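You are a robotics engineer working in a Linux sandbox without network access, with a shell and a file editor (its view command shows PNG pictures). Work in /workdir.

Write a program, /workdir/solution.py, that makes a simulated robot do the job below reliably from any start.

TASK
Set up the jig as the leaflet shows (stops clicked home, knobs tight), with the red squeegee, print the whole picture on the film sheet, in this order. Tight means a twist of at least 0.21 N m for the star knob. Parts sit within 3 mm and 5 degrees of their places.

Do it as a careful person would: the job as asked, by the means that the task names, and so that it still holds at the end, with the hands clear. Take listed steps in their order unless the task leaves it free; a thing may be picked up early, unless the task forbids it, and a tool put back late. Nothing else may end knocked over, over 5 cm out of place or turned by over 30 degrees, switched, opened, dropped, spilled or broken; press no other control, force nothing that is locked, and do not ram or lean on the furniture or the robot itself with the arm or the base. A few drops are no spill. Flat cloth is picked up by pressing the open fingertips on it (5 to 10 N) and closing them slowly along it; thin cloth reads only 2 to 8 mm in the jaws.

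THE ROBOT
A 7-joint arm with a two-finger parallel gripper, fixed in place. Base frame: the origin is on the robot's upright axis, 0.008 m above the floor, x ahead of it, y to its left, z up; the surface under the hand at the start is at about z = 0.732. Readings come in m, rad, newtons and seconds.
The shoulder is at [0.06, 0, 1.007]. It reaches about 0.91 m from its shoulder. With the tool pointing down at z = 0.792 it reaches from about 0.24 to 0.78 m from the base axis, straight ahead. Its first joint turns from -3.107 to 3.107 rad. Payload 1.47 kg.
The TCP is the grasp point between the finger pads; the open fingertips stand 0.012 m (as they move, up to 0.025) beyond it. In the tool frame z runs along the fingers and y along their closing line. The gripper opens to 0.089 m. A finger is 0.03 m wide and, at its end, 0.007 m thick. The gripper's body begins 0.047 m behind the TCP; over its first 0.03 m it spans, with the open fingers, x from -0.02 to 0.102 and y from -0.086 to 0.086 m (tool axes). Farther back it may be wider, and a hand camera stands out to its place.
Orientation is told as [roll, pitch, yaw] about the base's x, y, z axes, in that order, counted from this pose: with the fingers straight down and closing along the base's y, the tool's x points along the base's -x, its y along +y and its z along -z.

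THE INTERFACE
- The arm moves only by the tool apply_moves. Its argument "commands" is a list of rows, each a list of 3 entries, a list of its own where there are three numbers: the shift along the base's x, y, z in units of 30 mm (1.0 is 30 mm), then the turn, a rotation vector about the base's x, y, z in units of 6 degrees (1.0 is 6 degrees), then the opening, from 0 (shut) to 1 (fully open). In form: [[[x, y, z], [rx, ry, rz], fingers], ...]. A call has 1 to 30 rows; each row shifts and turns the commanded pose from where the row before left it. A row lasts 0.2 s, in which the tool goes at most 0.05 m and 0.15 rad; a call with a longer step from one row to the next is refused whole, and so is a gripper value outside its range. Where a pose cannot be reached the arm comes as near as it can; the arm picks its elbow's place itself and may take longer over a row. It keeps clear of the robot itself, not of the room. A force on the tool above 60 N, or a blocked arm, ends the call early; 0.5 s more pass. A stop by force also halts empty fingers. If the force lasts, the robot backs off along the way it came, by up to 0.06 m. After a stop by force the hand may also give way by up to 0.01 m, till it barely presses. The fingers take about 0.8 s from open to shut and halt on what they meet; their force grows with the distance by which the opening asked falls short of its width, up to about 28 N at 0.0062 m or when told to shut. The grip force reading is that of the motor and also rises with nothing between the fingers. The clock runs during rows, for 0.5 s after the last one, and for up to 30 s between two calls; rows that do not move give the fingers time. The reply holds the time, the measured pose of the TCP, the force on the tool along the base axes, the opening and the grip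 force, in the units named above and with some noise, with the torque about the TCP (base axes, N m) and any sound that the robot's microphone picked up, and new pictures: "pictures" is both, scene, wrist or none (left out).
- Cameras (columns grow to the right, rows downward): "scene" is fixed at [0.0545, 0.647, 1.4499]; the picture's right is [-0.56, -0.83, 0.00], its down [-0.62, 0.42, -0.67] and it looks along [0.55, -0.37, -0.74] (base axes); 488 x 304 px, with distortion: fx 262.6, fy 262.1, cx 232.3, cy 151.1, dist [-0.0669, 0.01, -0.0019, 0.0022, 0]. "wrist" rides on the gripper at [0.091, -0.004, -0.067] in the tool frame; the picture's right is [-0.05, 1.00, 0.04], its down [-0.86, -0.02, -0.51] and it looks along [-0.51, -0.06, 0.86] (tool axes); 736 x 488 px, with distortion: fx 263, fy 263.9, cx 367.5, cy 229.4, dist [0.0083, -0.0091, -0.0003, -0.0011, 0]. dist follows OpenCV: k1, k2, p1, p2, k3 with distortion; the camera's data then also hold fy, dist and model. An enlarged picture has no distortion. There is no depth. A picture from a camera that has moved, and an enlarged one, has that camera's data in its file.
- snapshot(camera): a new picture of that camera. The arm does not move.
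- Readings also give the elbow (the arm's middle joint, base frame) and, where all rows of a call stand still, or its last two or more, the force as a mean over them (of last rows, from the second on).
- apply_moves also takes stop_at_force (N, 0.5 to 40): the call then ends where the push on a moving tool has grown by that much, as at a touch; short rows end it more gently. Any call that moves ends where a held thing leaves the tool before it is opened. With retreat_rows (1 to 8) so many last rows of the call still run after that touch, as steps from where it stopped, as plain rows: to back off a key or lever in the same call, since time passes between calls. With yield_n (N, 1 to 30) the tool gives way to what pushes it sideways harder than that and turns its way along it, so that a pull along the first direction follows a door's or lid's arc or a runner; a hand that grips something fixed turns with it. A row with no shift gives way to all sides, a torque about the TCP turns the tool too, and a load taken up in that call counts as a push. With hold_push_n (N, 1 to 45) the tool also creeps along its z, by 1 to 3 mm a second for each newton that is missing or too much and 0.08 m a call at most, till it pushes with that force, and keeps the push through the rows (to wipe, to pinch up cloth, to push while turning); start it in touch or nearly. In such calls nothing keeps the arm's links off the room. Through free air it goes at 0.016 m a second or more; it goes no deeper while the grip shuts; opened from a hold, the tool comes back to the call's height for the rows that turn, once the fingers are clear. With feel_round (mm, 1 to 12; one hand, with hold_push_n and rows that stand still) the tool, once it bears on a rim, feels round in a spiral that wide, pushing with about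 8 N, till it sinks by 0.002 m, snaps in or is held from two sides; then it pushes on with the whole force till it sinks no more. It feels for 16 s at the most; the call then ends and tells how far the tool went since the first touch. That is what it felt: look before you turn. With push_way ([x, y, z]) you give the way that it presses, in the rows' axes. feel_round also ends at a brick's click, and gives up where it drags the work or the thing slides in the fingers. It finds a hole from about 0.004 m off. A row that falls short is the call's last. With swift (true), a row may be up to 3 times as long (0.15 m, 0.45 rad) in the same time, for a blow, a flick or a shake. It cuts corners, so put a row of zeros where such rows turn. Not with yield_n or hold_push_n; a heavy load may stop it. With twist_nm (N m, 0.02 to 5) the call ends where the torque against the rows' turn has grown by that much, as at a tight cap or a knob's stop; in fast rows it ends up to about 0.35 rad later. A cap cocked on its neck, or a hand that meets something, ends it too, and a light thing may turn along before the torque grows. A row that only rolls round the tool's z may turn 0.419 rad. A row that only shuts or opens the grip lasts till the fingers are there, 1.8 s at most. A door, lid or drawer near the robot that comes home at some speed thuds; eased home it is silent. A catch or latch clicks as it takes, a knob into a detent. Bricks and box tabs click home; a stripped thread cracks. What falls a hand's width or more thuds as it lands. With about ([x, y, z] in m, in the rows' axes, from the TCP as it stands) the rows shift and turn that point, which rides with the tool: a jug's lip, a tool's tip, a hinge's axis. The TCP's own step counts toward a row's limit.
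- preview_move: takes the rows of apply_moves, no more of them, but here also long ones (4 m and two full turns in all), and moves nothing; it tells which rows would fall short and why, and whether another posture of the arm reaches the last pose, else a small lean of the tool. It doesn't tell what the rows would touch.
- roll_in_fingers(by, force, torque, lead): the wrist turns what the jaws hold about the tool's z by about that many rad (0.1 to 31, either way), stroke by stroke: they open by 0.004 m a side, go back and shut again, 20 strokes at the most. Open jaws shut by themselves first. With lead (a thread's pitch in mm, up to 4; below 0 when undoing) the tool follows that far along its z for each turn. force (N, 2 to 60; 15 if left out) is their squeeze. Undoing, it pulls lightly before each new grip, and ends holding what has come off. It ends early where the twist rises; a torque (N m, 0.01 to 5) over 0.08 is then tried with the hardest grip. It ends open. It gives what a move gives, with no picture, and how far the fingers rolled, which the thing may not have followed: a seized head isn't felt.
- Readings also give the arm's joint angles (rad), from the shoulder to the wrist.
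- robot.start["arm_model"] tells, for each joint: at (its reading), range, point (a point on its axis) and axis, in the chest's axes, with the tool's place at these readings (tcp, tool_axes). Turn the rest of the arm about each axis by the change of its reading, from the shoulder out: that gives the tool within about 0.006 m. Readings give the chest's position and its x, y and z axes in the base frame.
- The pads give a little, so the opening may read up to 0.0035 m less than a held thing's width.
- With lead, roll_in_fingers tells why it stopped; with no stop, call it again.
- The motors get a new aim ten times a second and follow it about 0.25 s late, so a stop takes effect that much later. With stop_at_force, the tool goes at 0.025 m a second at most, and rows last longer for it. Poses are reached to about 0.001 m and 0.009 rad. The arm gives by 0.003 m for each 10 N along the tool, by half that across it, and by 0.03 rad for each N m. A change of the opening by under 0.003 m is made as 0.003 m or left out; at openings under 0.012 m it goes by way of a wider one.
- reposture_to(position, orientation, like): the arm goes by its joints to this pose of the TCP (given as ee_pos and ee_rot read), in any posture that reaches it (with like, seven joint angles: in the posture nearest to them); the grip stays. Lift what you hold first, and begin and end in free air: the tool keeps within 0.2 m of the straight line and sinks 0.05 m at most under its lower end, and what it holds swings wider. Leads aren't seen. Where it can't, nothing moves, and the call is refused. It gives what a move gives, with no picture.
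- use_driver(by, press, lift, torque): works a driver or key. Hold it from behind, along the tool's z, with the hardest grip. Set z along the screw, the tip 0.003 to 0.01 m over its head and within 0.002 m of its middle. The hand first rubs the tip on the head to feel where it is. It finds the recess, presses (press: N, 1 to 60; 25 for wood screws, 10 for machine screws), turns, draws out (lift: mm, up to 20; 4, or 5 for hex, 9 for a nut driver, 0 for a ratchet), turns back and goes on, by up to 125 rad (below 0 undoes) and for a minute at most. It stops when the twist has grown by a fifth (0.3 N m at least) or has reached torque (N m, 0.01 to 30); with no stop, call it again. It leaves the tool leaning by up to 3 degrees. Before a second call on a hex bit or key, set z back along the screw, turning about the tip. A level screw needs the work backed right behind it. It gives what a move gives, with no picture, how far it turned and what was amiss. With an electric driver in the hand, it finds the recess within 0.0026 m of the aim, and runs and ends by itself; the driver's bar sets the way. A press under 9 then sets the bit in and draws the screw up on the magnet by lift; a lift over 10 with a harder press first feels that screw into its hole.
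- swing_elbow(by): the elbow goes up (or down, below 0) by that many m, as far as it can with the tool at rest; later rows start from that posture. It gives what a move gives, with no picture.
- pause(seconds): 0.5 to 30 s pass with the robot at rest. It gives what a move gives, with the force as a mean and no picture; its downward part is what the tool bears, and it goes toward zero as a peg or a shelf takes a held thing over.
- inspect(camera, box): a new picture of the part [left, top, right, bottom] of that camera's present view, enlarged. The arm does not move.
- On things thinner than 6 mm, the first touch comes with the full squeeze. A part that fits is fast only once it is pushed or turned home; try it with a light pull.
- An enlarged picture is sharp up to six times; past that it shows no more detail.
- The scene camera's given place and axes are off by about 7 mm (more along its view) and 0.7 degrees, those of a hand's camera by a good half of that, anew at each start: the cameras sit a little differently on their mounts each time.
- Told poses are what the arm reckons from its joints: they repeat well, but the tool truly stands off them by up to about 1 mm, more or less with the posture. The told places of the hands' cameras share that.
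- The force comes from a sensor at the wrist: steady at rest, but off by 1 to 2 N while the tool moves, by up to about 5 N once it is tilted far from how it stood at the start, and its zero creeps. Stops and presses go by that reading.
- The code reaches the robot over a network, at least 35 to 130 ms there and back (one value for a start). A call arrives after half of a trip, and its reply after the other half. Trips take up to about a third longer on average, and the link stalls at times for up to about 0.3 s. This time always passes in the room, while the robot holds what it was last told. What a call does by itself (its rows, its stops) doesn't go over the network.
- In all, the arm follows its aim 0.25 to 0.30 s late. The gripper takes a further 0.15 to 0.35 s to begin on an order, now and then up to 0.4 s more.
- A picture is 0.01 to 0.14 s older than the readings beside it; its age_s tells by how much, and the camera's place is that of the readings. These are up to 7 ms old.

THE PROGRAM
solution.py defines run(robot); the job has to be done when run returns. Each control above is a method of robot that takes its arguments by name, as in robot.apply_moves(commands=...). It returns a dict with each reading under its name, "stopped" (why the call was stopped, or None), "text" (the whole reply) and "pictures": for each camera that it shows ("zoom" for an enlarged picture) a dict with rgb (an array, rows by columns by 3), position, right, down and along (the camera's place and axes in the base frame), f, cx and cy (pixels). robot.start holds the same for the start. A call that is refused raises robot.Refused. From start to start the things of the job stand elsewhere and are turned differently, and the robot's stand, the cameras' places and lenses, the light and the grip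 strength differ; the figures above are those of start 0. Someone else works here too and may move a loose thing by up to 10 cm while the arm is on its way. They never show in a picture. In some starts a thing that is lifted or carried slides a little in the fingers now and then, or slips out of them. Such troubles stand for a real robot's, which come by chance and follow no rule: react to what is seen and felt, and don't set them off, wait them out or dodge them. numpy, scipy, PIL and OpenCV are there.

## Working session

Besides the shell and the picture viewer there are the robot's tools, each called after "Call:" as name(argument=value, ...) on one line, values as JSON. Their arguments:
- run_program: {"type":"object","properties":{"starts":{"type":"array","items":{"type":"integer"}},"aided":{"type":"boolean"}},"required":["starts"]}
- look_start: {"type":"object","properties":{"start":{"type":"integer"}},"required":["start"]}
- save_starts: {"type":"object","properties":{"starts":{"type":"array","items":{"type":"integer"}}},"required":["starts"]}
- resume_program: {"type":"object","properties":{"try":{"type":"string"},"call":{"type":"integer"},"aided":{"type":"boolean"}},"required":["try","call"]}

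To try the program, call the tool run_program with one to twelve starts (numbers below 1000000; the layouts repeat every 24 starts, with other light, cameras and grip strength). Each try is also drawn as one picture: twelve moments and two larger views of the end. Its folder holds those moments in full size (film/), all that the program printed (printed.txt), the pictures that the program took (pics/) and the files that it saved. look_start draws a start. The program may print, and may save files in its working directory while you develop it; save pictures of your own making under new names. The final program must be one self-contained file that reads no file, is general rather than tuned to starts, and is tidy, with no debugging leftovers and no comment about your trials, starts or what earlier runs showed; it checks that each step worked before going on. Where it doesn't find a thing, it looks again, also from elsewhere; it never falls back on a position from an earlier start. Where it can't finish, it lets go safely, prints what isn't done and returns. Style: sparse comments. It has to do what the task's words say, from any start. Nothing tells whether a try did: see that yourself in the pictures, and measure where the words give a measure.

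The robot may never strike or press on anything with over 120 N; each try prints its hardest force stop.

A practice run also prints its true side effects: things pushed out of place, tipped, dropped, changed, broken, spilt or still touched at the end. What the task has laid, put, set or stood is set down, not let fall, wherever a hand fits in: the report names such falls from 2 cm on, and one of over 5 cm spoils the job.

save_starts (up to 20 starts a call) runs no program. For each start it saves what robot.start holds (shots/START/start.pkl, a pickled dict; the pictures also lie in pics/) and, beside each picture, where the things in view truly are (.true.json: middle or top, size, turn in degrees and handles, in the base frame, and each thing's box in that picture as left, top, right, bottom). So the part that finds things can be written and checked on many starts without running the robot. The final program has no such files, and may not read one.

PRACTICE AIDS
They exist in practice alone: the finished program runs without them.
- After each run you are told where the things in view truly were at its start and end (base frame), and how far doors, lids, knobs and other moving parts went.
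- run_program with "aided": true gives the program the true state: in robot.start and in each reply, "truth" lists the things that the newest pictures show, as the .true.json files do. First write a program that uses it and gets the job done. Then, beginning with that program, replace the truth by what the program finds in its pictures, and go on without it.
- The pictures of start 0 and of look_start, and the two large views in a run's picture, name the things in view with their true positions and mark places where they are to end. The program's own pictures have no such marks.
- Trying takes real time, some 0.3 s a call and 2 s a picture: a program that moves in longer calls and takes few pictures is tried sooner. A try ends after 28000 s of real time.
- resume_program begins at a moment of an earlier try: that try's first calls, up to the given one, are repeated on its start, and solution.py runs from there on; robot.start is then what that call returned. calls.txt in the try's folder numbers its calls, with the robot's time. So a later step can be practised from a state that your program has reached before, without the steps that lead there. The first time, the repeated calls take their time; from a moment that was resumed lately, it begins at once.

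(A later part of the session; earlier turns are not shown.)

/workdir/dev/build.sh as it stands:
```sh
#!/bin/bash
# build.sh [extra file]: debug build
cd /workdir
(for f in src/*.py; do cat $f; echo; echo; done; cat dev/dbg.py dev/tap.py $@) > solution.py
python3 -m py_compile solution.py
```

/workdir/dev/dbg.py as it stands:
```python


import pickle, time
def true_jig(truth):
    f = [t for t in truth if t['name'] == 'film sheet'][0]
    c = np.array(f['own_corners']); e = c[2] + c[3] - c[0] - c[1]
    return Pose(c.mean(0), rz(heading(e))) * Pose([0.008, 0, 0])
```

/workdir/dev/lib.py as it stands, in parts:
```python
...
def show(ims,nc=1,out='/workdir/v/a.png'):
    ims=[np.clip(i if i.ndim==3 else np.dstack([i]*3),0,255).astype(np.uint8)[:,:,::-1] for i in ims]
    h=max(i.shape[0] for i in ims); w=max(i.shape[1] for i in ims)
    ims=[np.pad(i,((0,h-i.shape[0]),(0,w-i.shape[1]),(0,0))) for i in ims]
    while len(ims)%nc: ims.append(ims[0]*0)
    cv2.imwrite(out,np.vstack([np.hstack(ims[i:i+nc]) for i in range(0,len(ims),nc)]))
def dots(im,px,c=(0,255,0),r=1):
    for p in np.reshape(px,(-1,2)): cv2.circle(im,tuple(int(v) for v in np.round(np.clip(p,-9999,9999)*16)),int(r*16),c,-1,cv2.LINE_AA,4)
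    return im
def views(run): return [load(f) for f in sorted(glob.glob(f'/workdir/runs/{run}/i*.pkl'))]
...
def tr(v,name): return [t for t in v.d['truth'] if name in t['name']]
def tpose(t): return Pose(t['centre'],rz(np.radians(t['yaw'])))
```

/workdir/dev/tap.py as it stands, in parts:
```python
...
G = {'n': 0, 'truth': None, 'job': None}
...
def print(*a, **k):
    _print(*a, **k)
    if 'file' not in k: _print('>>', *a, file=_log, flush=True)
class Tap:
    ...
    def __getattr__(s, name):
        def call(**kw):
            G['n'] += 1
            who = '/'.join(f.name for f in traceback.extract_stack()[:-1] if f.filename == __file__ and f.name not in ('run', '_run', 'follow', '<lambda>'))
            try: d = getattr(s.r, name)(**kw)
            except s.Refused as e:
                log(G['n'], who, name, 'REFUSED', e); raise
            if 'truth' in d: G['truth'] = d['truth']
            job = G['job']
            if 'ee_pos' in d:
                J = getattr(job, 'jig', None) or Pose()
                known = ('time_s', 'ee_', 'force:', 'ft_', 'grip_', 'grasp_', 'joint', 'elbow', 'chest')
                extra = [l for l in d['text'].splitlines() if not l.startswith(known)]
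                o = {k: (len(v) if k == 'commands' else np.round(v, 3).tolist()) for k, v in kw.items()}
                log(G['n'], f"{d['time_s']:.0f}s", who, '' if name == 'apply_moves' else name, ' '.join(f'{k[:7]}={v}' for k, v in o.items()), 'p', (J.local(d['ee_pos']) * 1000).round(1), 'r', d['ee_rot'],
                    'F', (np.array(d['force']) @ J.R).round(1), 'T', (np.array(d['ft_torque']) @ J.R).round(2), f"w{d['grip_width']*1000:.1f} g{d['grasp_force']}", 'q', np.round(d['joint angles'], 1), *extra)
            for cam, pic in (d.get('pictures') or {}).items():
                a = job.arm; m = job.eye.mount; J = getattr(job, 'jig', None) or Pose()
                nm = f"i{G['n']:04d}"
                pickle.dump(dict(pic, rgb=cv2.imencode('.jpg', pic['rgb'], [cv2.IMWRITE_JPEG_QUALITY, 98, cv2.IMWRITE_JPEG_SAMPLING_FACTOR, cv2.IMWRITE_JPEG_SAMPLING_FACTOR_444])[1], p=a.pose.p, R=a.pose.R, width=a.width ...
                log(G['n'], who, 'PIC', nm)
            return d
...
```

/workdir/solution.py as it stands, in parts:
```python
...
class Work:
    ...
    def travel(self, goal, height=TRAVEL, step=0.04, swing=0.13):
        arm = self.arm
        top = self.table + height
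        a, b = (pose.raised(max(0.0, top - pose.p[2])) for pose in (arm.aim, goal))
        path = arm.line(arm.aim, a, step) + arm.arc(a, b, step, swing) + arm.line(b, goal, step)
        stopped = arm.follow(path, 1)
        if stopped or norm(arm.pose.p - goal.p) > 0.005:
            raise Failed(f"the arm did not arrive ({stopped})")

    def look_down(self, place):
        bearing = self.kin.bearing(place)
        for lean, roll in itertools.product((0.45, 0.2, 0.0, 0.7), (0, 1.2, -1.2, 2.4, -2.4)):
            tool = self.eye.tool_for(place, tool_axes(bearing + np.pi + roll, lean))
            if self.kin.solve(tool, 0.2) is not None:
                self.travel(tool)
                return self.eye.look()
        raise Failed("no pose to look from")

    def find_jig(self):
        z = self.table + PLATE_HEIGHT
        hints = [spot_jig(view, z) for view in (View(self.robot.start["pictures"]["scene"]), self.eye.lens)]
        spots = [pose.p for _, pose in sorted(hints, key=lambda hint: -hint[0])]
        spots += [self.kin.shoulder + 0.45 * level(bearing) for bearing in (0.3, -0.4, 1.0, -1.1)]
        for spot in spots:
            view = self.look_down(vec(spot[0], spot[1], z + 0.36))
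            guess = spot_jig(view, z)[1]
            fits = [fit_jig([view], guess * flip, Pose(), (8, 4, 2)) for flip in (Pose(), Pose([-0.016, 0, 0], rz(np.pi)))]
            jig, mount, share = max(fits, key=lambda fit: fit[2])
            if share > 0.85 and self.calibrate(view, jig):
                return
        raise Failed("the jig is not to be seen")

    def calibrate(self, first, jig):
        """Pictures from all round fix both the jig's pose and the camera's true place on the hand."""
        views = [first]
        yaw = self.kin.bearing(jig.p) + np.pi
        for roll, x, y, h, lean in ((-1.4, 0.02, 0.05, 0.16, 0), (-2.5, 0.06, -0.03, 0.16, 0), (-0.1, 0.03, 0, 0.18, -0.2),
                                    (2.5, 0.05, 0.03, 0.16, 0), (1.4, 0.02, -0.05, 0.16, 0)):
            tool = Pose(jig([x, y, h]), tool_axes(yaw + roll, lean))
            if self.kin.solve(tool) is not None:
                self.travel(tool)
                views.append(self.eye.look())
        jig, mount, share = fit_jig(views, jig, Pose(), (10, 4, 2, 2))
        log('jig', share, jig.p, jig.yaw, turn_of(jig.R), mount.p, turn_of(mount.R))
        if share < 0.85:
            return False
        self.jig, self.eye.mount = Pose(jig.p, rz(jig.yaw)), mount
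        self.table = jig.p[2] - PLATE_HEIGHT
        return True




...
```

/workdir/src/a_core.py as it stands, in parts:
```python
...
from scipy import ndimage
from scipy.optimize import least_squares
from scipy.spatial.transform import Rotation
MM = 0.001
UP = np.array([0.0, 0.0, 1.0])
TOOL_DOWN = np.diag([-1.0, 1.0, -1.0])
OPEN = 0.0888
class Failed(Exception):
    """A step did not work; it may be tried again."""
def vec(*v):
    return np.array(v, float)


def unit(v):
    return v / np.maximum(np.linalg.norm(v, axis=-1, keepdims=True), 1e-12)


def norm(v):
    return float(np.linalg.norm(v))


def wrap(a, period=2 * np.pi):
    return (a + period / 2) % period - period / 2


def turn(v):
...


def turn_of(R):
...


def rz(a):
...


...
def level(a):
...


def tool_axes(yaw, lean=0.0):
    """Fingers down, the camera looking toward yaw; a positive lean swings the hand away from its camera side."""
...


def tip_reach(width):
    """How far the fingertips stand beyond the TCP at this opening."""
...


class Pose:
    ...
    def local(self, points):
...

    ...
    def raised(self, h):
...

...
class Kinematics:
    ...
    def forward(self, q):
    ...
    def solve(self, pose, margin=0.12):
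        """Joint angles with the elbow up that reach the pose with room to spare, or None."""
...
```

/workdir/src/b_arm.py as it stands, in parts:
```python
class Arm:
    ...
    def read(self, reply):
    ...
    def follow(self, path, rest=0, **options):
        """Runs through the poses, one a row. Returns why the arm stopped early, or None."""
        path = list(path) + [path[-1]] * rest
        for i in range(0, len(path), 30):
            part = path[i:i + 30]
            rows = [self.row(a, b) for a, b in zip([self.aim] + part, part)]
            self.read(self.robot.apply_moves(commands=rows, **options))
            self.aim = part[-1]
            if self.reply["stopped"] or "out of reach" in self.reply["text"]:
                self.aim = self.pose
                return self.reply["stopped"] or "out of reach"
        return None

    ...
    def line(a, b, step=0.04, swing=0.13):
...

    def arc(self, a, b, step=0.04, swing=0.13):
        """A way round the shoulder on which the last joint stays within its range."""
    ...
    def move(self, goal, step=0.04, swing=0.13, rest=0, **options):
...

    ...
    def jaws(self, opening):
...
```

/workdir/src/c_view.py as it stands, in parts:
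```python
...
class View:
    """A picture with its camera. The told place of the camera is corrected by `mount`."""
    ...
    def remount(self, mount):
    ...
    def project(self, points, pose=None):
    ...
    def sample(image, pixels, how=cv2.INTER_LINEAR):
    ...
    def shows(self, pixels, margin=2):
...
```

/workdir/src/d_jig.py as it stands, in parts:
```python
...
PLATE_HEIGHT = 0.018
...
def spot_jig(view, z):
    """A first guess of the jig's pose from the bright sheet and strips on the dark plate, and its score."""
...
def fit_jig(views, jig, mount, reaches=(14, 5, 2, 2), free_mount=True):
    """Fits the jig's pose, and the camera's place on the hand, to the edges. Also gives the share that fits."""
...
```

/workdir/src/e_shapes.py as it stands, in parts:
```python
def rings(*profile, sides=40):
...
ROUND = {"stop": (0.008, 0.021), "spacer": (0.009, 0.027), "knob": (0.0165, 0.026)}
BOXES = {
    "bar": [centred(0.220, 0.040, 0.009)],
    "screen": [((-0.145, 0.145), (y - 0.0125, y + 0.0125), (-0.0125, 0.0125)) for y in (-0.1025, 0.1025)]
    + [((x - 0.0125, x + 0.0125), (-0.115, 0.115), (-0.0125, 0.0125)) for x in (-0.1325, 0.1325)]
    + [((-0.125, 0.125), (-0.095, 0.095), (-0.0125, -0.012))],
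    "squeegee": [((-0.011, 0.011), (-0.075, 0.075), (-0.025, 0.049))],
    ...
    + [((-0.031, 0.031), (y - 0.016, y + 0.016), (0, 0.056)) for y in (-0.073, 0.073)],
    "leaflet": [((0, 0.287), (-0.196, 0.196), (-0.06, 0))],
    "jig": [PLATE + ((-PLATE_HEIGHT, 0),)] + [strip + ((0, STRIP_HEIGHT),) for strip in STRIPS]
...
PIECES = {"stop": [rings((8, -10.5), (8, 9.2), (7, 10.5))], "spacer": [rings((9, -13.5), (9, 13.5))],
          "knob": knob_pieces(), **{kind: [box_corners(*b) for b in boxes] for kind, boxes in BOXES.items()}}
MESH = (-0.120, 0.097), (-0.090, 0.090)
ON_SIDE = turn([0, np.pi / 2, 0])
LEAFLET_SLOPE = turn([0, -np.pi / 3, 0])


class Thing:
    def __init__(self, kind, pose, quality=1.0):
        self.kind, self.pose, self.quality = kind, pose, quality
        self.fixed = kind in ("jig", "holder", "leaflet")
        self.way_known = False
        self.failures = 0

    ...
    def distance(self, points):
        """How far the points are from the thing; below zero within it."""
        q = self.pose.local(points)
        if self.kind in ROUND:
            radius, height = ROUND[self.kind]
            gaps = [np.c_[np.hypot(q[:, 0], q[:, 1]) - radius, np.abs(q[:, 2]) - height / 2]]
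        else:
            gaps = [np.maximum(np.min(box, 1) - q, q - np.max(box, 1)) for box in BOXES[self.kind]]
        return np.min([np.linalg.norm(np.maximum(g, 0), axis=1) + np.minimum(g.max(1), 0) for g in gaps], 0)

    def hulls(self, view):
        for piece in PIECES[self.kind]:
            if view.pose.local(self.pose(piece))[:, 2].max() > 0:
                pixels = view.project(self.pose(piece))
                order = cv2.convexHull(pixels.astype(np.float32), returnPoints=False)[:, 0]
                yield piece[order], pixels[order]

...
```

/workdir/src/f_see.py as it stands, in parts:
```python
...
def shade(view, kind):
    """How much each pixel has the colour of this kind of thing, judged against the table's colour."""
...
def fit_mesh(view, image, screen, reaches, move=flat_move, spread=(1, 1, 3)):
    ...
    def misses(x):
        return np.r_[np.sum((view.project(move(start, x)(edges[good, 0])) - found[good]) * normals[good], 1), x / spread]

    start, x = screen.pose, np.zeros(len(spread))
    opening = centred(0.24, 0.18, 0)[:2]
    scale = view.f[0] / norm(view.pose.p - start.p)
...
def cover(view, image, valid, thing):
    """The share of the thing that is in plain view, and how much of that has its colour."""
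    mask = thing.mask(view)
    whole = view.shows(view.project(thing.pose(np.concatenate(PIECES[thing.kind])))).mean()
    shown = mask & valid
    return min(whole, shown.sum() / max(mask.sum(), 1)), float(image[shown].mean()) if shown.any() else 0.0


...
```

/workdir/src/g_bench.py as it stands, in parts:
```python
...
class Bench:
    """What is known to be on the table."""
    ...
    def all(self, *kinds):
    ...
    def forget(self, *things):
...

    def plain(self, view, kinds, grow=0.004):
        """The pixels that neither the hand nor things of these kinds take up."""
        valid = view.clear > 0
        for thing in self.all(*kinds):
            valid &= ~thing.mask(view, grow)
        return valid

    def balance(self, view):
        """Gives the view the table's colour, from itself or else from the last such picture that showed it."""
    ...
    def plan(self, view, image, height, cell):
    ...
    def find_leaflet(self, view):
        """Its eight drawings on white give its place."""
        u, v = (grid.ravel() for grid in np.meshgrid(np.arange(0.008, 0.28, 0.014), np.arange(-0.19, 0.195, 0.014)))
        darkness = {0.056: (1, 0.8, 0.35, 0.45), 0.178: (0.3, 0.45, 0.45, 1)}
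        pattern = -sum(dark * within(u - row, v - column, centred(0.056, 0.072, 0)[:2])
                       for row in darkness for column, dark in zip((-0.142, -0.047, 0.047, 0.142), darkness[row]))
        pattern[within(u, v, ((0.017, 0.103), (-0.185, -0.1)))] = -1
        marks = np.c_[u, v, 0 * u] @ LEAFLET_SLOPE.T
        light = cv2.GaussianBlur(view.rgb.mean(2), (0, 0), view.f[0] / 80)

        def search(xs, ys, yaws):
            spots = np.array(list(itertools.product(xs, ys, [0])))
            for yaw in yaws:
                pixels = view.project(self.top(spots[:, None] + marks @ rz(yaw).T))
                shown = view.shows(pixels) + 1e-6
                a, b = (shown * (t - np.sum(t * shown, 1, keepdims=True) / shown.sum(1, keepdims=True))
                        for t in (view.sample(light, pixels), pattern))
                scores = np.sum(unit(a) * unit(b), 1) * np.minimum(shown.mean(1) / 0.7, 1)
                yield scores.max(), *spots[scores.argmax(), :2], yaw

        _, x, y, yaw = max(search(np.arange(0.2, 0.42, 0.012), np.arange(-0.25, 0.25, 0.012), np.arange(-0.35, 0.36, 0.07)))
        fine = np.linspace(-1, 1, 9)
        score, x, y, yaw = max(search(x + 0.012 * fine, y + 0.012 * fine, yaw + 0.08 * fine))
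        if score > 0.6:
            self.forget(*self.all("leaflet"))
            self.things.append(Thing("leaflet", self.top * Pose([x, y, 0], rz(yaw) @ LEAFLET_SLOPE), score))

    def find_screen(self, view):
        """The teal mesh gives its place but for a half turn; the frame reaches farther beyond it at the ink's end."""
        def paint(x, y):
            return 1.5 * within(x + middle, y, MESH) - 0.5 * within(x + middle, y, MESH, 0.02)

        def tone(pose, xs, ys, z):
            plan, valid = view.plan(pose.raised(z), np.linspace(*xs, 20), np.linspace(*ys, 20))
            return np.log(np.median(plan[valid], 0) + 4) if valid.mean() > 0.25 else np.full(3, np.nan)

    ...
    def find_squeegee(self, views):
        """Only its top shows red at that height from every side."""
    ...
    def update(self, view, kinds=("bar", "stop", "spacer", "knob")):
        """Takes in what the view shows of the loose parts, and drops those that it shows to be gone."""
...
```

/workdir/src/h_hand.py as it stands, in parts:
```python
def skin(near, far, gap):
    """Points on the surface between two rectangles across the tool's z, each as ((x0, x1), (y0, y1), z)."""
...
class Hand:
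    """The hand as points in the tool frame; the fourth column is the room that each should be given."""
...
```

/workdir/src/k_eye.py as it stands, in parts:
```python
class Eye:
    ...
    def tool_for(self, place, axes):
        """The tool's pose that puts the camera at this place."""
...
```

View /workdir/v/a.png

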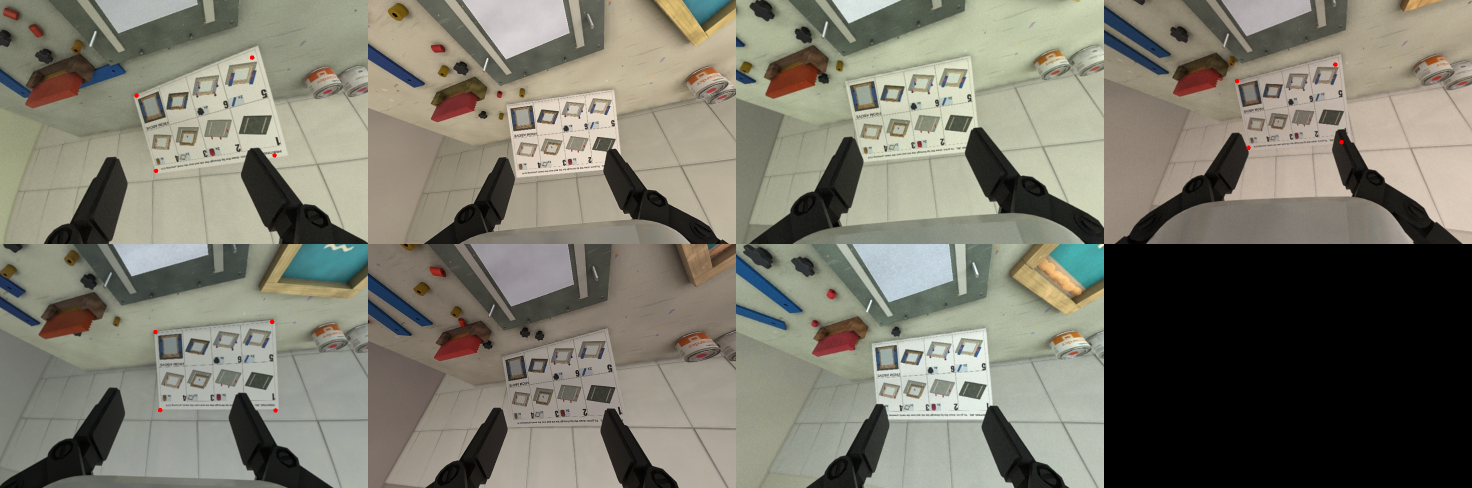

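```bash
cd /workdir && cat > /tmp/a.py <<'E'
exec(open('dev/lib.py').read())
log=lambda *a:0
PX={1:[(258,45),(133,94),(288,155),(154,176)],2:[(615,90),(506,103),(628,176),(515,178)],4:[(956,55),(846,80),(964,141),(859,163)],5:[(1338,56),(1235,78),(1351,146),(1248,155)],7:[(275,320),(156,330),(279,409),(160,409)],8:[(607,327),(501,355),(620,416),(503,428)]}
for n,k in enumerate((1,2,4,5,7,8,10)):
    A=views(f'008_start{k}');V=[v for v in A if v.d['kind']=='wrist']; J=V[-1].J
    B=Bench(J)
    for v in V: v.remount(Pose(*V[-1].d['mount'])); B.balance(v)
    v=V[11]
    if k in PX:
        px=(np.array(PX[k])-[368*(n%4),244*(n//4)])*2
        def pose(x): return B.top*Pose([x[0],x[1],0],rz(x[2])@turn([0,-x[4],0]))
        C=np.array([(0,.196,0),(0,-.196,0),(.287,.196,0),(.287,-.196,0)])
        r=least_squares(lambda x:(v.project(pose(x)(C*x[3]))-px).ravel(),[.3,0,0,1,1]);print(k,r.x,np.abs(r.fun).max())
    v=V[10]; s=B.find_screen(v); im=shade(v,'screen')
    t=tr(v,'screen')[0]; P=tpose(t)*Pose([0,0,0],rz(np.pi/2)); P.p[2]=s.pose.p[2]
    xs=np.arange(-.16,.16,.0002); 
    for z in (-0.012,0.0125):
      for ax in (0,1):
        pl=v.plan(P.raised(z),xs,np.r_[-.08:-.065:.001,.065:.08:.001],im)[0].mean(1) if ax==0 else v.plan(P.raised(z),np.r_[-.08:-.065:.001,.065:.08:.001],xs,im)[0].mean(0)
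        g=np.gradient(ndimage.gaussian_filter1d(pl,3)); print('    z',z,'ax',ax,round(xs[g.argmax()],4),round(xs[g.argmin()],4),end='')
    print('  eye',P.local(v.pose.p))
E
python3 /tmp/a.py
```

```text
1 [0.2763 0.0163 0.1567 1.0402 1.0826] 3.6121325968830433
    z -0.012 ax 0 -0.1202 0.0968    z -0.012 ax 1 -0.0892 0.0928    z 0.0125 ax 0 -0.1142 0.0864    z 0.0125 ax 1 -0.0868 0.0816  eye [-0.0419 -0.058   0.3169]
2 [ 0.3073  0.0008 -0.2175  1.0918  1.1289] 8.222812476358342
    z -0.012 ax 0 -0.121 0.0964    z -0.012 ax 1 -0.0912 0.0922    z 0.0125 ax 0 -0.1138 0.0874    z 0.0125 ax 1 -0.0818 0.0878  eye [-0.0239  0.0344  0.3179]
4 [ 0.2844 -0.0534 -0.0914  0.9932  1.1087] 12.483686931886382
    z -0.012 ax 0 -0.1224 0.0954    z -0.012 ax 1 -0.0918 0.0912    z 0.0125 ax 0 -0.1136 0.0878    z 0.0125 ax 1 -0.0844 0.085  eye [-0.0035  0.0092  0.3185]
5 [ 0.2492 -0.0579 -0.0333  1.0551  1.1073] 5.829941665247247
    z -0.012 ax 0 -0.1202 0.0972    z -0.012 ax 1 -0.0932 0.0914    z 0.0125 ax 0 -0.1068 0.0942    z 0.0125 ax 1 -0.0866 0.084  eye [ 0.0587 -0.0076  0.3164]
7 [ 0.3229  0.0756 -0.1061  0.9928  1.0653] 1.2867299700246804
    z -0.012 ax 0 -0.1222 0.0946    z -0.012 ax 1 -0.0918 0.0908    z 0.0125 ax 0 -0.1088 0.0918    z 0.0125 ax 1 -0.085 0.0838  eye [ 0.0584 -0.0019  0.3151]
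8 [ 0.273  -0.0498 -0.0066  1.0523  1.1451] 11.546790635484228
    z -0.012 ax 0 -0.121 0.097    z -0.012 ax 1 -0.091 0.0914    z 0.0125 ax 0 -0.1088 0.0928    z 0.0125 ax 1 -0.0846 0.0844  eye [ 0.0409 -0.0042  0.3178]
    z -0.012 ax 0 -0.1212 0.0964    z -0.012 ax 1 -0.0918 0.0916    z 0.0125 ax 0 -0.1148 0.087    z 0.0125 ax 1 -0.0886 0.0812  eye [-0.0285 -0.0502  0.3167]
```

```bash
cd /workdir && python3 - <<'E'
s=open('src/g_bench.py').read()
a=s.index('        marks = np.c_[u, v, 0 * u] @ LEAFLET_SLOPE.T'); b=s.index('    def find_screen')
s=s[:a]+'''        light = cv2.GaussianBlur(view.rgb.mean(2), (0, 0), view.f[0] / 80)

        def axes(yaw, slope):
            return rz(yaw) @ turn([0, -slope, 0])

        def scores(spots, yaw, slope, size):
            pixels = view.project(self.top(spots[:, None] + size * np.c_[u, v, 0 * u] @ axes(yaw, slope).T))
            shown = view.shows(pixels) + 1e-6
            a, b = (shown * (t - np.sum(t * shown, 1, keepdims=True) / shown.sum(1, keepdims=True))
                    for t in (view.sample(light, pixels), pattern))
            return np.sum(unit(a) * unit(b), 1) * np.minimum(shown.mean(1) / 0.7, 1)

        def misfit(x):
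            return 2 * np.sum((x[3:] - (1.05, 1)) ** 2) - scores(vec([x[0], x[1], 0]), *x[2:])[0]

        spots = np.array(list(itertools.product(np.arange(0.2, 0.42, 0.012), np.arange(-0.25, 0.25, 0.012), [0])))
        guesses = [np.r_[spots[scores(spots, yaw, 1.05, size).argmax(), :2], yaw, 1.05, size]
                   for yaw in np.arange(-0.35, 0.36, 0.07) for size in (0.95, 1.05)]
        fit = min((minimize(misfit, x, method="Nelder-Mead") for x in sorted(guesses, key=misfit)[:3]), key=lambda r: r.fun)
        log('leaflet', fit.x, fit.fun)
        if fit.fun < -0.55:
            self.forget(*self.all("leaflet"))
            self.things.append(Thing("leaflet", self.top * Pose([*fit.x[:2], 0], axes(*fit.x[2:4]))))

'''+s[b:]
open('src/g_bench.py','w').write(s)
s=open('src/a_core.py').read()
s=s.replace('import least_squares','import least_squares, minimize')
open('src/a_core.py','w').write(s)
s=open('src/e_shapes.py').read()
s=s.replace('LEAFLET_SLOPE = turn([0, -np.pi / 3, 0])\n','').replace('MESH = (-0.120, 0.097)','MESH = (-0.120, 0.095)').replace('((0, 0.287), (-0.196, 0.196), (-0.06, 0))','((-0.005, 0.31), (-0.212, 0.212), (-0.06, 0.004))')
open('src/e_shapes.py','w').write(s)
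s=open('src/f_see.py').read()
s=s.replace('''        return np.r_[np.sum((view.project(move(start, x)(edges[good, 0])) - found[good]) * normals[good], 1), x / spread]

    start, x = screen.pose, np.zeros(len(spread))
''','''        pixels = view.project(move(start, x)(edges[good, 0]))
        return np.r_[np.sum((pixels - found[good]) * normals[good], 1) + x[-1], x / (*spread, 1)]

    start, x = screen.pose, np.zeros(len(spread) + 1)
''')
open('src/f_see.py','w').write(s)
E
cat > /tmp/a.py <<'E'
exec(open('dev/lib.py').read())
log=lambda *a: a[0]=='leaflet' and print(*a)
out=[]
for k in (1,2,4,5,7,8,10):
    A=views(f'008_start{k}');V=[v for v in A if v.d['kind']=='wrist']; J=V[-1].J
    B=Bench(J)
    for v in V: v.remount(Pose(*V[-1].d['mount'])); B.balance(v)
    t0=time.time();B.find_leaflet(V[11]); L=B.all('leaflet')
    im=V[11].rgb.copy()
    if L: dots(im,V[11].project(L[0].pose(PIECES['leaflet'][0][1::2])),(255,0,0),4)
    out.append(cv2.resize(im,None,fx=.5,fy=.5))
    for v in (V[10],):
        s=B.find_screen(v); t=tr(V[10],'screen')[0]
        if s: print('   ',time.time()-t0,(s.pose.p-t['centre'])*1000,wrap(np.degrees(s.pose.yaw)-t['yaw']-90,360),s.quality,s.way_known)
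show(out,4)
E
python3 /tmp/a.py
```

```text
leaflet [0.2924 0.0149 0.1342 1.0402 1.0529] -0.707883544817916
    1.6987342834472656 [-1.6014  0.7665 -0.3561] 0.14319682040132875 1.0 True
leaflet [ 0.3106 -0.0104 -0.1895  1.0402  1.0776] -0.731085853724325
    1.5309045314788818 [-0.1862 -0.2698 -1.1001] 0.33271964924603026 0.9897959183673469 True
leaflet [ 0.298  -0.0288 -0.1307  1.0535  1.1129] -0.7117769334916445
    1.5146658420562744 [-0.9518 -0.6413 -1.9796] -0.1612100467856976 1.0 True
leaflet [ 0.2511 -0.0572 -0.0425  1.0358  1.0623] -0.738764102562629
    1.5905976295471191 [ 0.4105 -0.7581 -0.931 ] -0.14016142080191685 0.9744897959183674 True
leaflet [ 0.3302  0.0703 -0.1006  1.0316  1.0174] -0.7583001986281286
    1.6048026084899902 [ 0.9746  1.2013 -1.0541] 0.05364980688659671 1.0 True
leaflet [ 0.3006 -0.0558  0.0389  1.0505  1.1374] -0.6906636541196971
    1.6066851615905762 [ 0.0501  0.4481 -0.4008] 0.2650917981385419 1.0 True
leaflet [ 0.2755 -0.0479 -0.1239  1.0513  1.1196] -0.7018981448650286
    1.6193242073059082 [-0.2705  0.009  -0.6773] -0.41242471337284314 1.0 True
```

View /workdir/v/a.png

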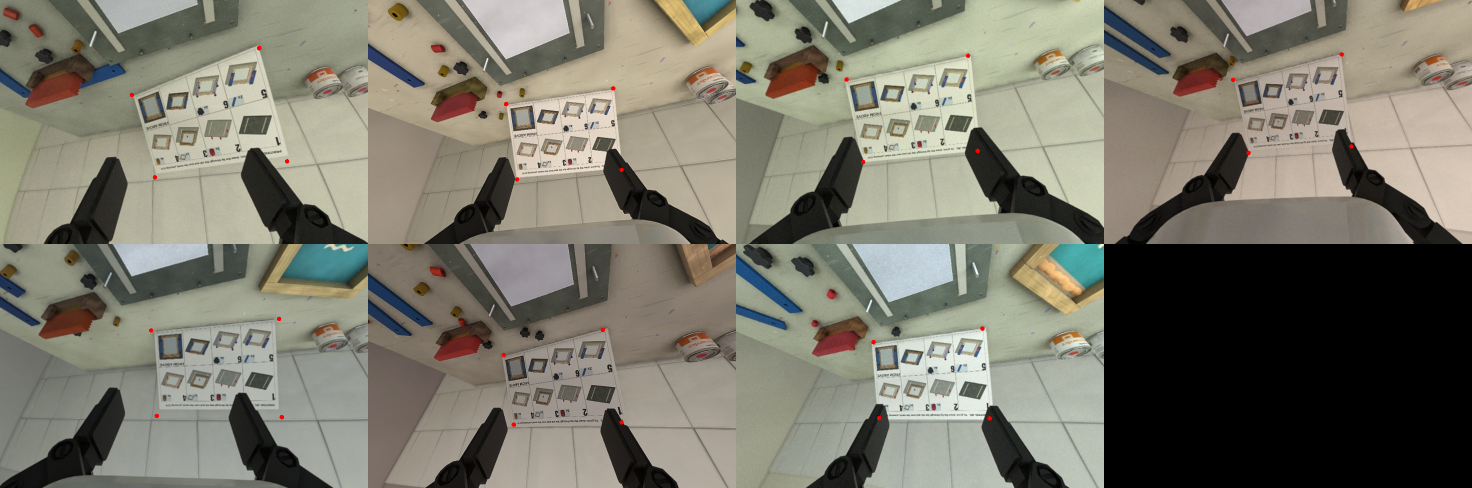

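```bash
cd /workdir && python3 - <<'E'
s=open('src/g_bench.py').read()
s=s.replace('''        def axes(yaw, slope):
            return rz(yaw) @ turn([0, -slope, 0])

        def scores(spots, yaw, slope, size):
            pixels = view.project(self.top(spots[:, None] + size * np.c_[u, v, 0 * u] @ axes(yaw, slope).T))
''','''        def scores(spots, yaw, size):
            pixels = view.project(self.top(spots[:, None] + size * np.c_[u, v, 0 * u] @ (rz(yaw) @ slope).T))
''').replace('''view.f[0] / 80)
''','''view.f[0] / 80)
        slope = turn([0, -np.pi / 3, 0])
''').replace("2 * np.sum((x[3:] - (1.05, 1)) ** 2) -","(x[3] - 1.07) ** 2 -").replace("scores(spots, yaw, 1.05, size).argmax(), :2], yaw, 1.05, size]","scores(spots, yaw, size).argmax(), :2], yaw, size]").replace("for size in (0.95, 1.05)","for size in (1.0, 1.07, 1.14)")
s=s.replace("Pose([*fit.x[:2], 0], axes(*fit.x[2:4]))))","Pose([*fit.x[:2], 0], rz(fit.x[2]) @ slope), size=fit.x[3]))")
s=s.replace('''    def plain(self''','''    def gap(self, points, room, skip=(), most=0.03):
        """The least distance from the points to the things, less the room that each point asks for."""
        for thing in self.things:
            if thing not in skip:
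                corners = thing.pose(thing.corners)
                outside = np.maximum(corners.min(0) - points, points - corners.max(0)).max(1)
                near = outside - room < most
                if near.any():
                    most = min(most, np.min(thing.distance(points[near]) - room[near]))
        return most

    def plain(self''')
open('src/g_bench.py','w').write(s)
s=open('src/e_shapes.py').read()
s=s.replace('((-0.005, 0.31), (-0.212, 0.212), (-0.06, 0.004))','((-0.004, 0.29), (-0.199, 0.199), (-0.06, 0.003))')
s=s.replace('''quality=1.0):
        self.kind, self.pose, self.quality = kind, pose, quality
''','''quality=1.0, size=1.0):
        self.kind, self.pose, self.quality = kind, pose, quality
        self.boxes = size * np.array(BOXES.get(kind, []))
        self.pieces = [size * piece for piece in PIECES[kind]]
        self.corners = np.concatenate(self.pieces)
''').replace("for box in BOXES[self.kind]]","for box in self.boxes]").replace("for piece in PIECES[self.kind]:","for piece in self.pieces:")
s=s.replace('''    def hulls(self''','''    def points(self):
        if self.kind in ROUND:
            radius, height = np.array(ROUND[self.kind]) / MM
            return rings(*[(radius, z) for z in np.linspace(-height / 2, height / 2, 5)], sides=16)
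        return np.concatenate([skin((x, y, z[0]), (x, y, z[1]), 0.012) for x, y, z in self.boxes])

    def hulls(self''')
open('src/e_shapes.py','w').write(s)
s=open('src/f_see.py').read()
s=s.replace("thing.pose(np.concatenate(PIECES[thing.kind]))","thing.pose(thing.corners)")
open('src/f_see.py','w').write(s)
E
cat > src/m_job.py <<'E'
class Mover:
    """Moving over the table without touching anything."""

    def __init__(self, robot):
        self.robot = robot
        self.arm = Arm(robot)
        self.kin = self.arm.kin
        self.eye = Eye(self.arm)
        self.hand = Hand(self.eye.bracket)
        self.jig = self.bench = None
        self.table = 0.75
        self.held = self.hold = None

    def outline(self, width, held=None, hold=None):
        """The points of the hand, and of what it holds, in the tool frame."""
        points = self.hand.points(width)
        if held is None:
            return points
        extra = hold(held.points())
        return np.r_[points, np.c_[extra, np.zeros(len(extra))]]

    def room(self, tool, points, skip=(), floor=0.0):
        """The gap that these points of the hand leave to the things and to a floor that high above the table."""
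        placed = tool(points[:, :3])
        above = np.min(placed[:, 2] - points[:, 3]) - self.table - floor
        if self.bench is None or above < 0:
            return above - 0.12
        return self.bench.gap(placed, points[:, 3], (self.held, *skip))

    def reach(self, tool, margin=0.12):
        """The joint angles for the pose if the arm gets there with its forearm clear, else None."""
        q = self.kin.solve(tool, margin)
        if q is None or self.bench is None:
            return q
        _, points, axes = self.kin.forward(q)
        wrist = points[4] + axes[4] * ((points[5] - points[4]) @ axes[4])
        forearm = np.linspace(wrist, wrist + axes[4] * ((points[3] - wrist) @ axes[4]), 12)
        clear = wrist[2] > self.table + 0.08 and self.bench.gap(forearm, np.full(12, 0.075), [self.held]) > 0
        return q if clear else None

    def way(self, goal, step, swing):
        """Straight up, across at the lowest height that is clear, and straight down."""
        arm = self.arm
        points = self.outline(max(arm.width, arm.opening), self.held, self.hold)
        for top in min(arm.aim.p[2], goal.p[2]) + np.arange(0, 0.42, 0.015):
            a, b = (pose.raised(max(0.0, top - pose.p[2])) for pose in (arm.aim, goal))
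            if all(self.room(pose, points, floor=0.035) > 0.01 for pose in [a, b] + arm.arc(a, b, 0.015, 0.1)):
                up = arm.line(arm.aim, a, step) + [a] if top > arm.aim.p[2] else []
                down = [b] + arm.line(b, goal, step) if top > goal.p[2] else []
                return up + arm.arc(a, b, step, swing) + down
        raise Failed("no clear way")

    def travel(self, goal):
        step, swing = (0.025, 0.1) if self.held else (0.04, 0.13)
        stopped = self.arm.follow(self.way(goal, step, swing), 1)
        if stopped == OUT_OF_REACH:
            high = self.table + 0.3
            self.arm.move(self.arm.aim.raised(max(0.0, high - self.arm.aim.p[2])))
            self.arm.reposture(goal.raised(max(0.0, high - goal.p[2])))
            stopped = self.arm.follow(self.way(goal, step, swing), 1)
        if stopped or norm(self.arm.pose.p - goal.p) > 0.008:
            raise Failed(f"the arm did not arrive ({stopped})")


class Looker(Mover):
    """Finding the things."""

    def look(self):
        view = self.eye.look()
        return self.bench.balance(view) if self.bench else view

    def zoom(self, point, radius):
        return self.bench.balance(self.eye.zoom(point, radius))

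    def hover(self, place):
        """Puts the camera there, looking down."""
        bearing = self.kin.bearing(place)
        for lean, roll in itertools.product((0.45, 0.2, 0.0, 0.7, -0.2), (0, 1.2, -1.2, 2.4, -2.4)):
            tool = self.eye.tool_for(place, tool_axes(bearing + np.pi + roll, lean))
            if self.room(tool, self.hand.points(OPEN), floor=0.04) > 0.015 and self.reach(tool, 0.2) is not None:
                self.arm.opening = OPEN
                return self.travel(tool)
        raise Failed("no pose to look from")

    def look_down(self, place):
        self.hover(place)
        return self.look()

    def find_jig(self):
        z = 0.758
        hints = [spot_jig(view, z) for view in (View(self.robot.start["pictures"]["scene"]), self.eye.lens)]
        spots = [pose.p for _, pose in sorted(hints, key=lambda hint: -hint[0])]
        spots += [self.kin.shoulder + 0.45 * level(bearing) for bearing in (0.3, -0.4, 1.0, -1.1)]
        for spot in spots:
            view = self.look_down(vec(spot[0], spot[1], z + 0.36))
            guess = spot_jig(view, z)[1]
            fits = [fit_jig([view], guess * flip, Pose(), (8, 4, 2)) for flip in (Pose(), Pose([-0.016, 0, 0], rz(np.pi)))]
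            jig, mount, share = max(fits, key=lambda fit: fit[2])
            views = self.calibrate(view, jig) if share > 0.85 else None
            if views:
                return views
        raise Failed("the jig is not to be seen")

    def calibrate(self, first, jig):
        """Pictures from all round fix both the jig's pose and the camera's true place on the hand."""
        views = [first]
        self.table = jig.p[2] - PLATE_HEIGHT
        yaw = self.kin.bearing(jig.p) + np.pi
        for roll, x, y, h, lean in ((-1.4, 0.02, 0.05, 0.16, 0), (-2.5, 0.06, -0.03, 0.16, 0), (-0.1, 0.03, 0, 0.18, -0.2),
                                    (1.4, 0.02, -0.05, 0.16, 0), (2.5, 0.05, 0.03, 0.16, 0)):
            tool = Pose(jig([x, y, h]), tool_axes(yaw + roll, lean))
            if self.kin.solve(tool) is not None:
                self.travel(tool)
                views.append(self.look())
        jig, mount, share = fit_jig(views, jig, Pose(), (10, 4, 2, 2))
        log('jig', share, jig.p, jig.yaw, turn_of(jig.R), mount.p, turn_of(mount.R))
        if share < 0.85:
            return None
        self.jig, self.eye.mount = Pose(jig.p, rz(jig.yaw)), mount
        self.table = jig.p[2] - PLATE_HEIGHT
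        self.bench = Bench(self.jig)
        return [self.bench.balance(view) for view in views]

    def find_leaflet(self):
        for roll, y in ((2.75, 0.03), (2.5, -0.03), (-2.6, 0)):
            place = self.jig([0.04, y, 0.28])
            tool = Pose(place, tool_axes(self.kin.bearing(place) + np.pi + roll, -0.5))
            if not self.bench.all("leaflet") and self.reach(tool) is not None:
                self.travel(tool)
                self.bench.find_leaflet(self.look())
        if not self.bench.all("leaflet"):
            raise Failed("the leaflet is not to be seen")

    def survey(self):
        first = self.find_jig()[0]
        self.find_leaflet()
        places = ((0.05, 0.37), (0.25, -0.12), (0.22, -0.40), (-0.06, -0.45), (-0.14, -0.18))
        views = [first] + [self.look_down(self.jig([x, y, 0.31])) for x, y in places]
        self.bench.find_squeegee(views)
        screen = self.bench.find_screen(views[1])
        if screen:
            self.bench.things.append(screen)
        for view in views:
            self.bench.update(view)


Work = Looker
E
python3 - <<'E'
s=open('/workdir/src/b_arm.py').read()
s='OUT_OF_REACH = "out of reach"\n\n\n'+s.replace('"out of reach"','OUT_OF_REACH')
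s+='''
    def reposture(self, goal):
        q = self.kin.solve(goal, 0.0)
        angles = Rotation.from_matrix(goal.R @ TOOL_DOWN).as_euler("xyz")
        like = {} if q is None else {"like": q.tolist()}
        try:
            self.read(self.robot.reposture_to(position=goal.p.tolist(), orientation=angles.tolist(), **like))
        except self.robot.Refused:
            raise Failed("no posture reaches that place")
        self.aim = self.pose
'''
open('/workdir/src/b_arm.py','w').write(s)
E
cat >> dev/tap.py <<'E'
def save_state(w, name):
    d = dict(jig=(w.jig.p, w.jig.R), mount=(w.eye.mount.p, w.eye.mount.R), colours=w.bench.colours, aim=(w.arm.aim.p, w.arm.aim.R), opening=w.arm.opening, n=G['n'],
             things=[(t.kind, t.pose.p, t.pose.R, t.quality, np.abs(t.corners).max() / np.abs(np.concatenate(PIECES[t.kind])).max(), t.fixed, t.way_known) for t in w.bench.things],
             start={k: v for k, v in w.robot.start.items()})
    pickle.dump(d, open(name + '.state', 'wb')); log('STATE', name, 'after call', G['n'])
def load_state(robot, blob, cls=None):
    d = pickle.loads(blob); r = Tap(robot); now = r.start; r.start = d['start']
    w = G['job'] = (cls or Work)(r); w.arm.read(now if 'ee_pos' in now else r.pause(seconds=0.5)); w.arm.aim = Pose(*d['aim']); w.arm.opening = d['opening']; G['n'] += d['n']
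    w.jig = Pose(*d['jig']); w.table = w.jig.p[2] - PLATE_HEIGHT; w.eye.mount = Pose(*d['mount']); w.bench = Bench(w.jig); w.bench.colours = d['colours']; w.bench.things = []
    for k, p, R, q, size, f, wk in d['things']:
        t = Thing(k, Pose(p, R), q, size); t.fixed, t.way_known = f, wk; w.bench.things.append(t)
    return w
def truth_of(t):
    c = [x for x in G['truth'] or [] if x['name'].endswith(t.kind)]
    return min(c, key=lambda x: norm(x['centre'] - t.pose.p)) if c else None
def scene_zoom(w, p, half=41):
    S = View(w.robot.start['pictures']['scene']); c = S.project(p)
    w.robot.inspect(camera='scene', box=[int(c[0] - half), int(c[1] - half * .63), int(c[0] + half), int(c[1] + half * .63)])
E
cat > dev/x1.py <<'E'
def run(robot):
    import os
    w=G['job']=Work(Tap(robot)); arm=w.arm
    t0=time.time(); w.survey(); J=w.jig
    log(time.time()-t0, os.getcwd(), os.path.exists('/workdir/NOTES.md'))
    for t in w.bench.things: log(t.kind,J.local(t.pose.p),t.quality)
    arm.jaws(0)
    for p,yaw in (((0.135,0,0),np.pi),((-0.137,0,0),np.pi),((0.04,0.143,0),-np.pi/2),((0,-0.14,0),np.pi/2),((0.22,0.1,-0.018),np.pi)):
        T=Pose(J(p)+UP*(tip_reach(0)+0.006),tool_axes(J.yaw+yaw))
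        w.travel(T); arm.move(T.raised(-0.012),0.0005,stop_at_force=3); log('touch',J.local(arm.pose.p)[2]-tip_reach(0)-p[2])
        arm.move(T.raised(0.03))
    save_state(w,'s1')
E
dev/build.sh dev/x1.py
```

```text
(no output)
```

Call:
run_program(starts=[0], aided=true)

```text
start 0: the program ran to its end; ended at 108 s after 41 calls; force stops 0; side effects: none; picture: runs/010_start0/film.png
truly, at the start (base frame, m): teal printing screen middle [0.483, 0.517, 0.745], turned 56.0 degrees; brass spacer middle [0.624, -0.059, 0.746], turned 92.0 degrees; brass spacer middle [0.466, -0.109, 0.746], turned -10.0 degrees; brass spacer middle [0.508, -0.131, 0.746], turned 160.0 degrees; brass spacer middle [0.651, -0.326, 0.746], turned 72.0 degrees; clamp bar middle [0.465, -0.247, 0.737], turned -82.0 degrees; clamp bar middle [0.487, -0.328, 0.737], turned -73.0 degrees; register stop middle [0.601, -0.192, 0.74], turned -80.0 degrees; register stop middle [0.58, -0.079, 0.74], turned 170.0 degrees; star knob middle [0.418, -0.199, 0.745], turned 90.0 degrees; star knob middle [0.415, -0.074, 0.745], turned -97.0 degrees; star knob middle [0.392, -0.115, 0.745], turned 98.0 degrees; star knob middle [0.649, -0.411, 0.745], turned -14.0 degrees; red squeegee middle [0.667, -0.146, 0.789], turned -86.0 degrees; film sheet middle [0.492, 0.141, 0.75], its own corners [[0.375, 0.218, 0.75], [0.389, 0.048, 0.75], [0.608, 0.065, 0.75], [0.595, 0.235, 0.75]], 100% lying open
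truly, at the end (base frame, m): teal printing screen middle [0.483, 0.517, 0.745], turned 56.0 degrees; brass spacer middle [0.624, -0.059, 0.746], turned 92.0 degrees; brass spacer middle [0.466, -0.109, 0.746], turned -10.0 degrees; brass spacer middle [0.508, -0.131, 0.746], turned 160.0 degrees; brass spacer middle [0.651, -0.326, 0.746], turned 72.0 degrees; clamp bar middle [0.465, -0.247, 0.737], turned -82.0 degrees; clamp bar middle [0.487, -0.328, 0.737], turned -73.0 degrees; register stop middle [0.58, -0.079, 0.74], turned 170.0 degrees; register stop middle [0.698, 0.045, 0.74], turned 89.0 degrees; star knob middle [0.418, -0.199, 0.745], turned 90.0 degrees; star knob middle [0.415, -0.074, 0.745], turned -97.0 degrees; star knob middle [0.392, -0.115, 0.745], turned 98.0 degrees; red squeegee middle [0.667, -0.146, 0.789], turned -86.0 degrees; film sheet middle [0.492, 0.141, 0.75], its own corners [[0.375, 0.218, 0.75], [0.389, 0.048, 0.75], [0.608, 0.065, 0.75], [0.595, 0.235, 0.75]], 100% lying open; leaflet middle [0.876, 0.072, 0.859], turned -82.0 degrees; retarder tin middle [0.894, 0.614, 0.768], turned -80.0 degrees
```

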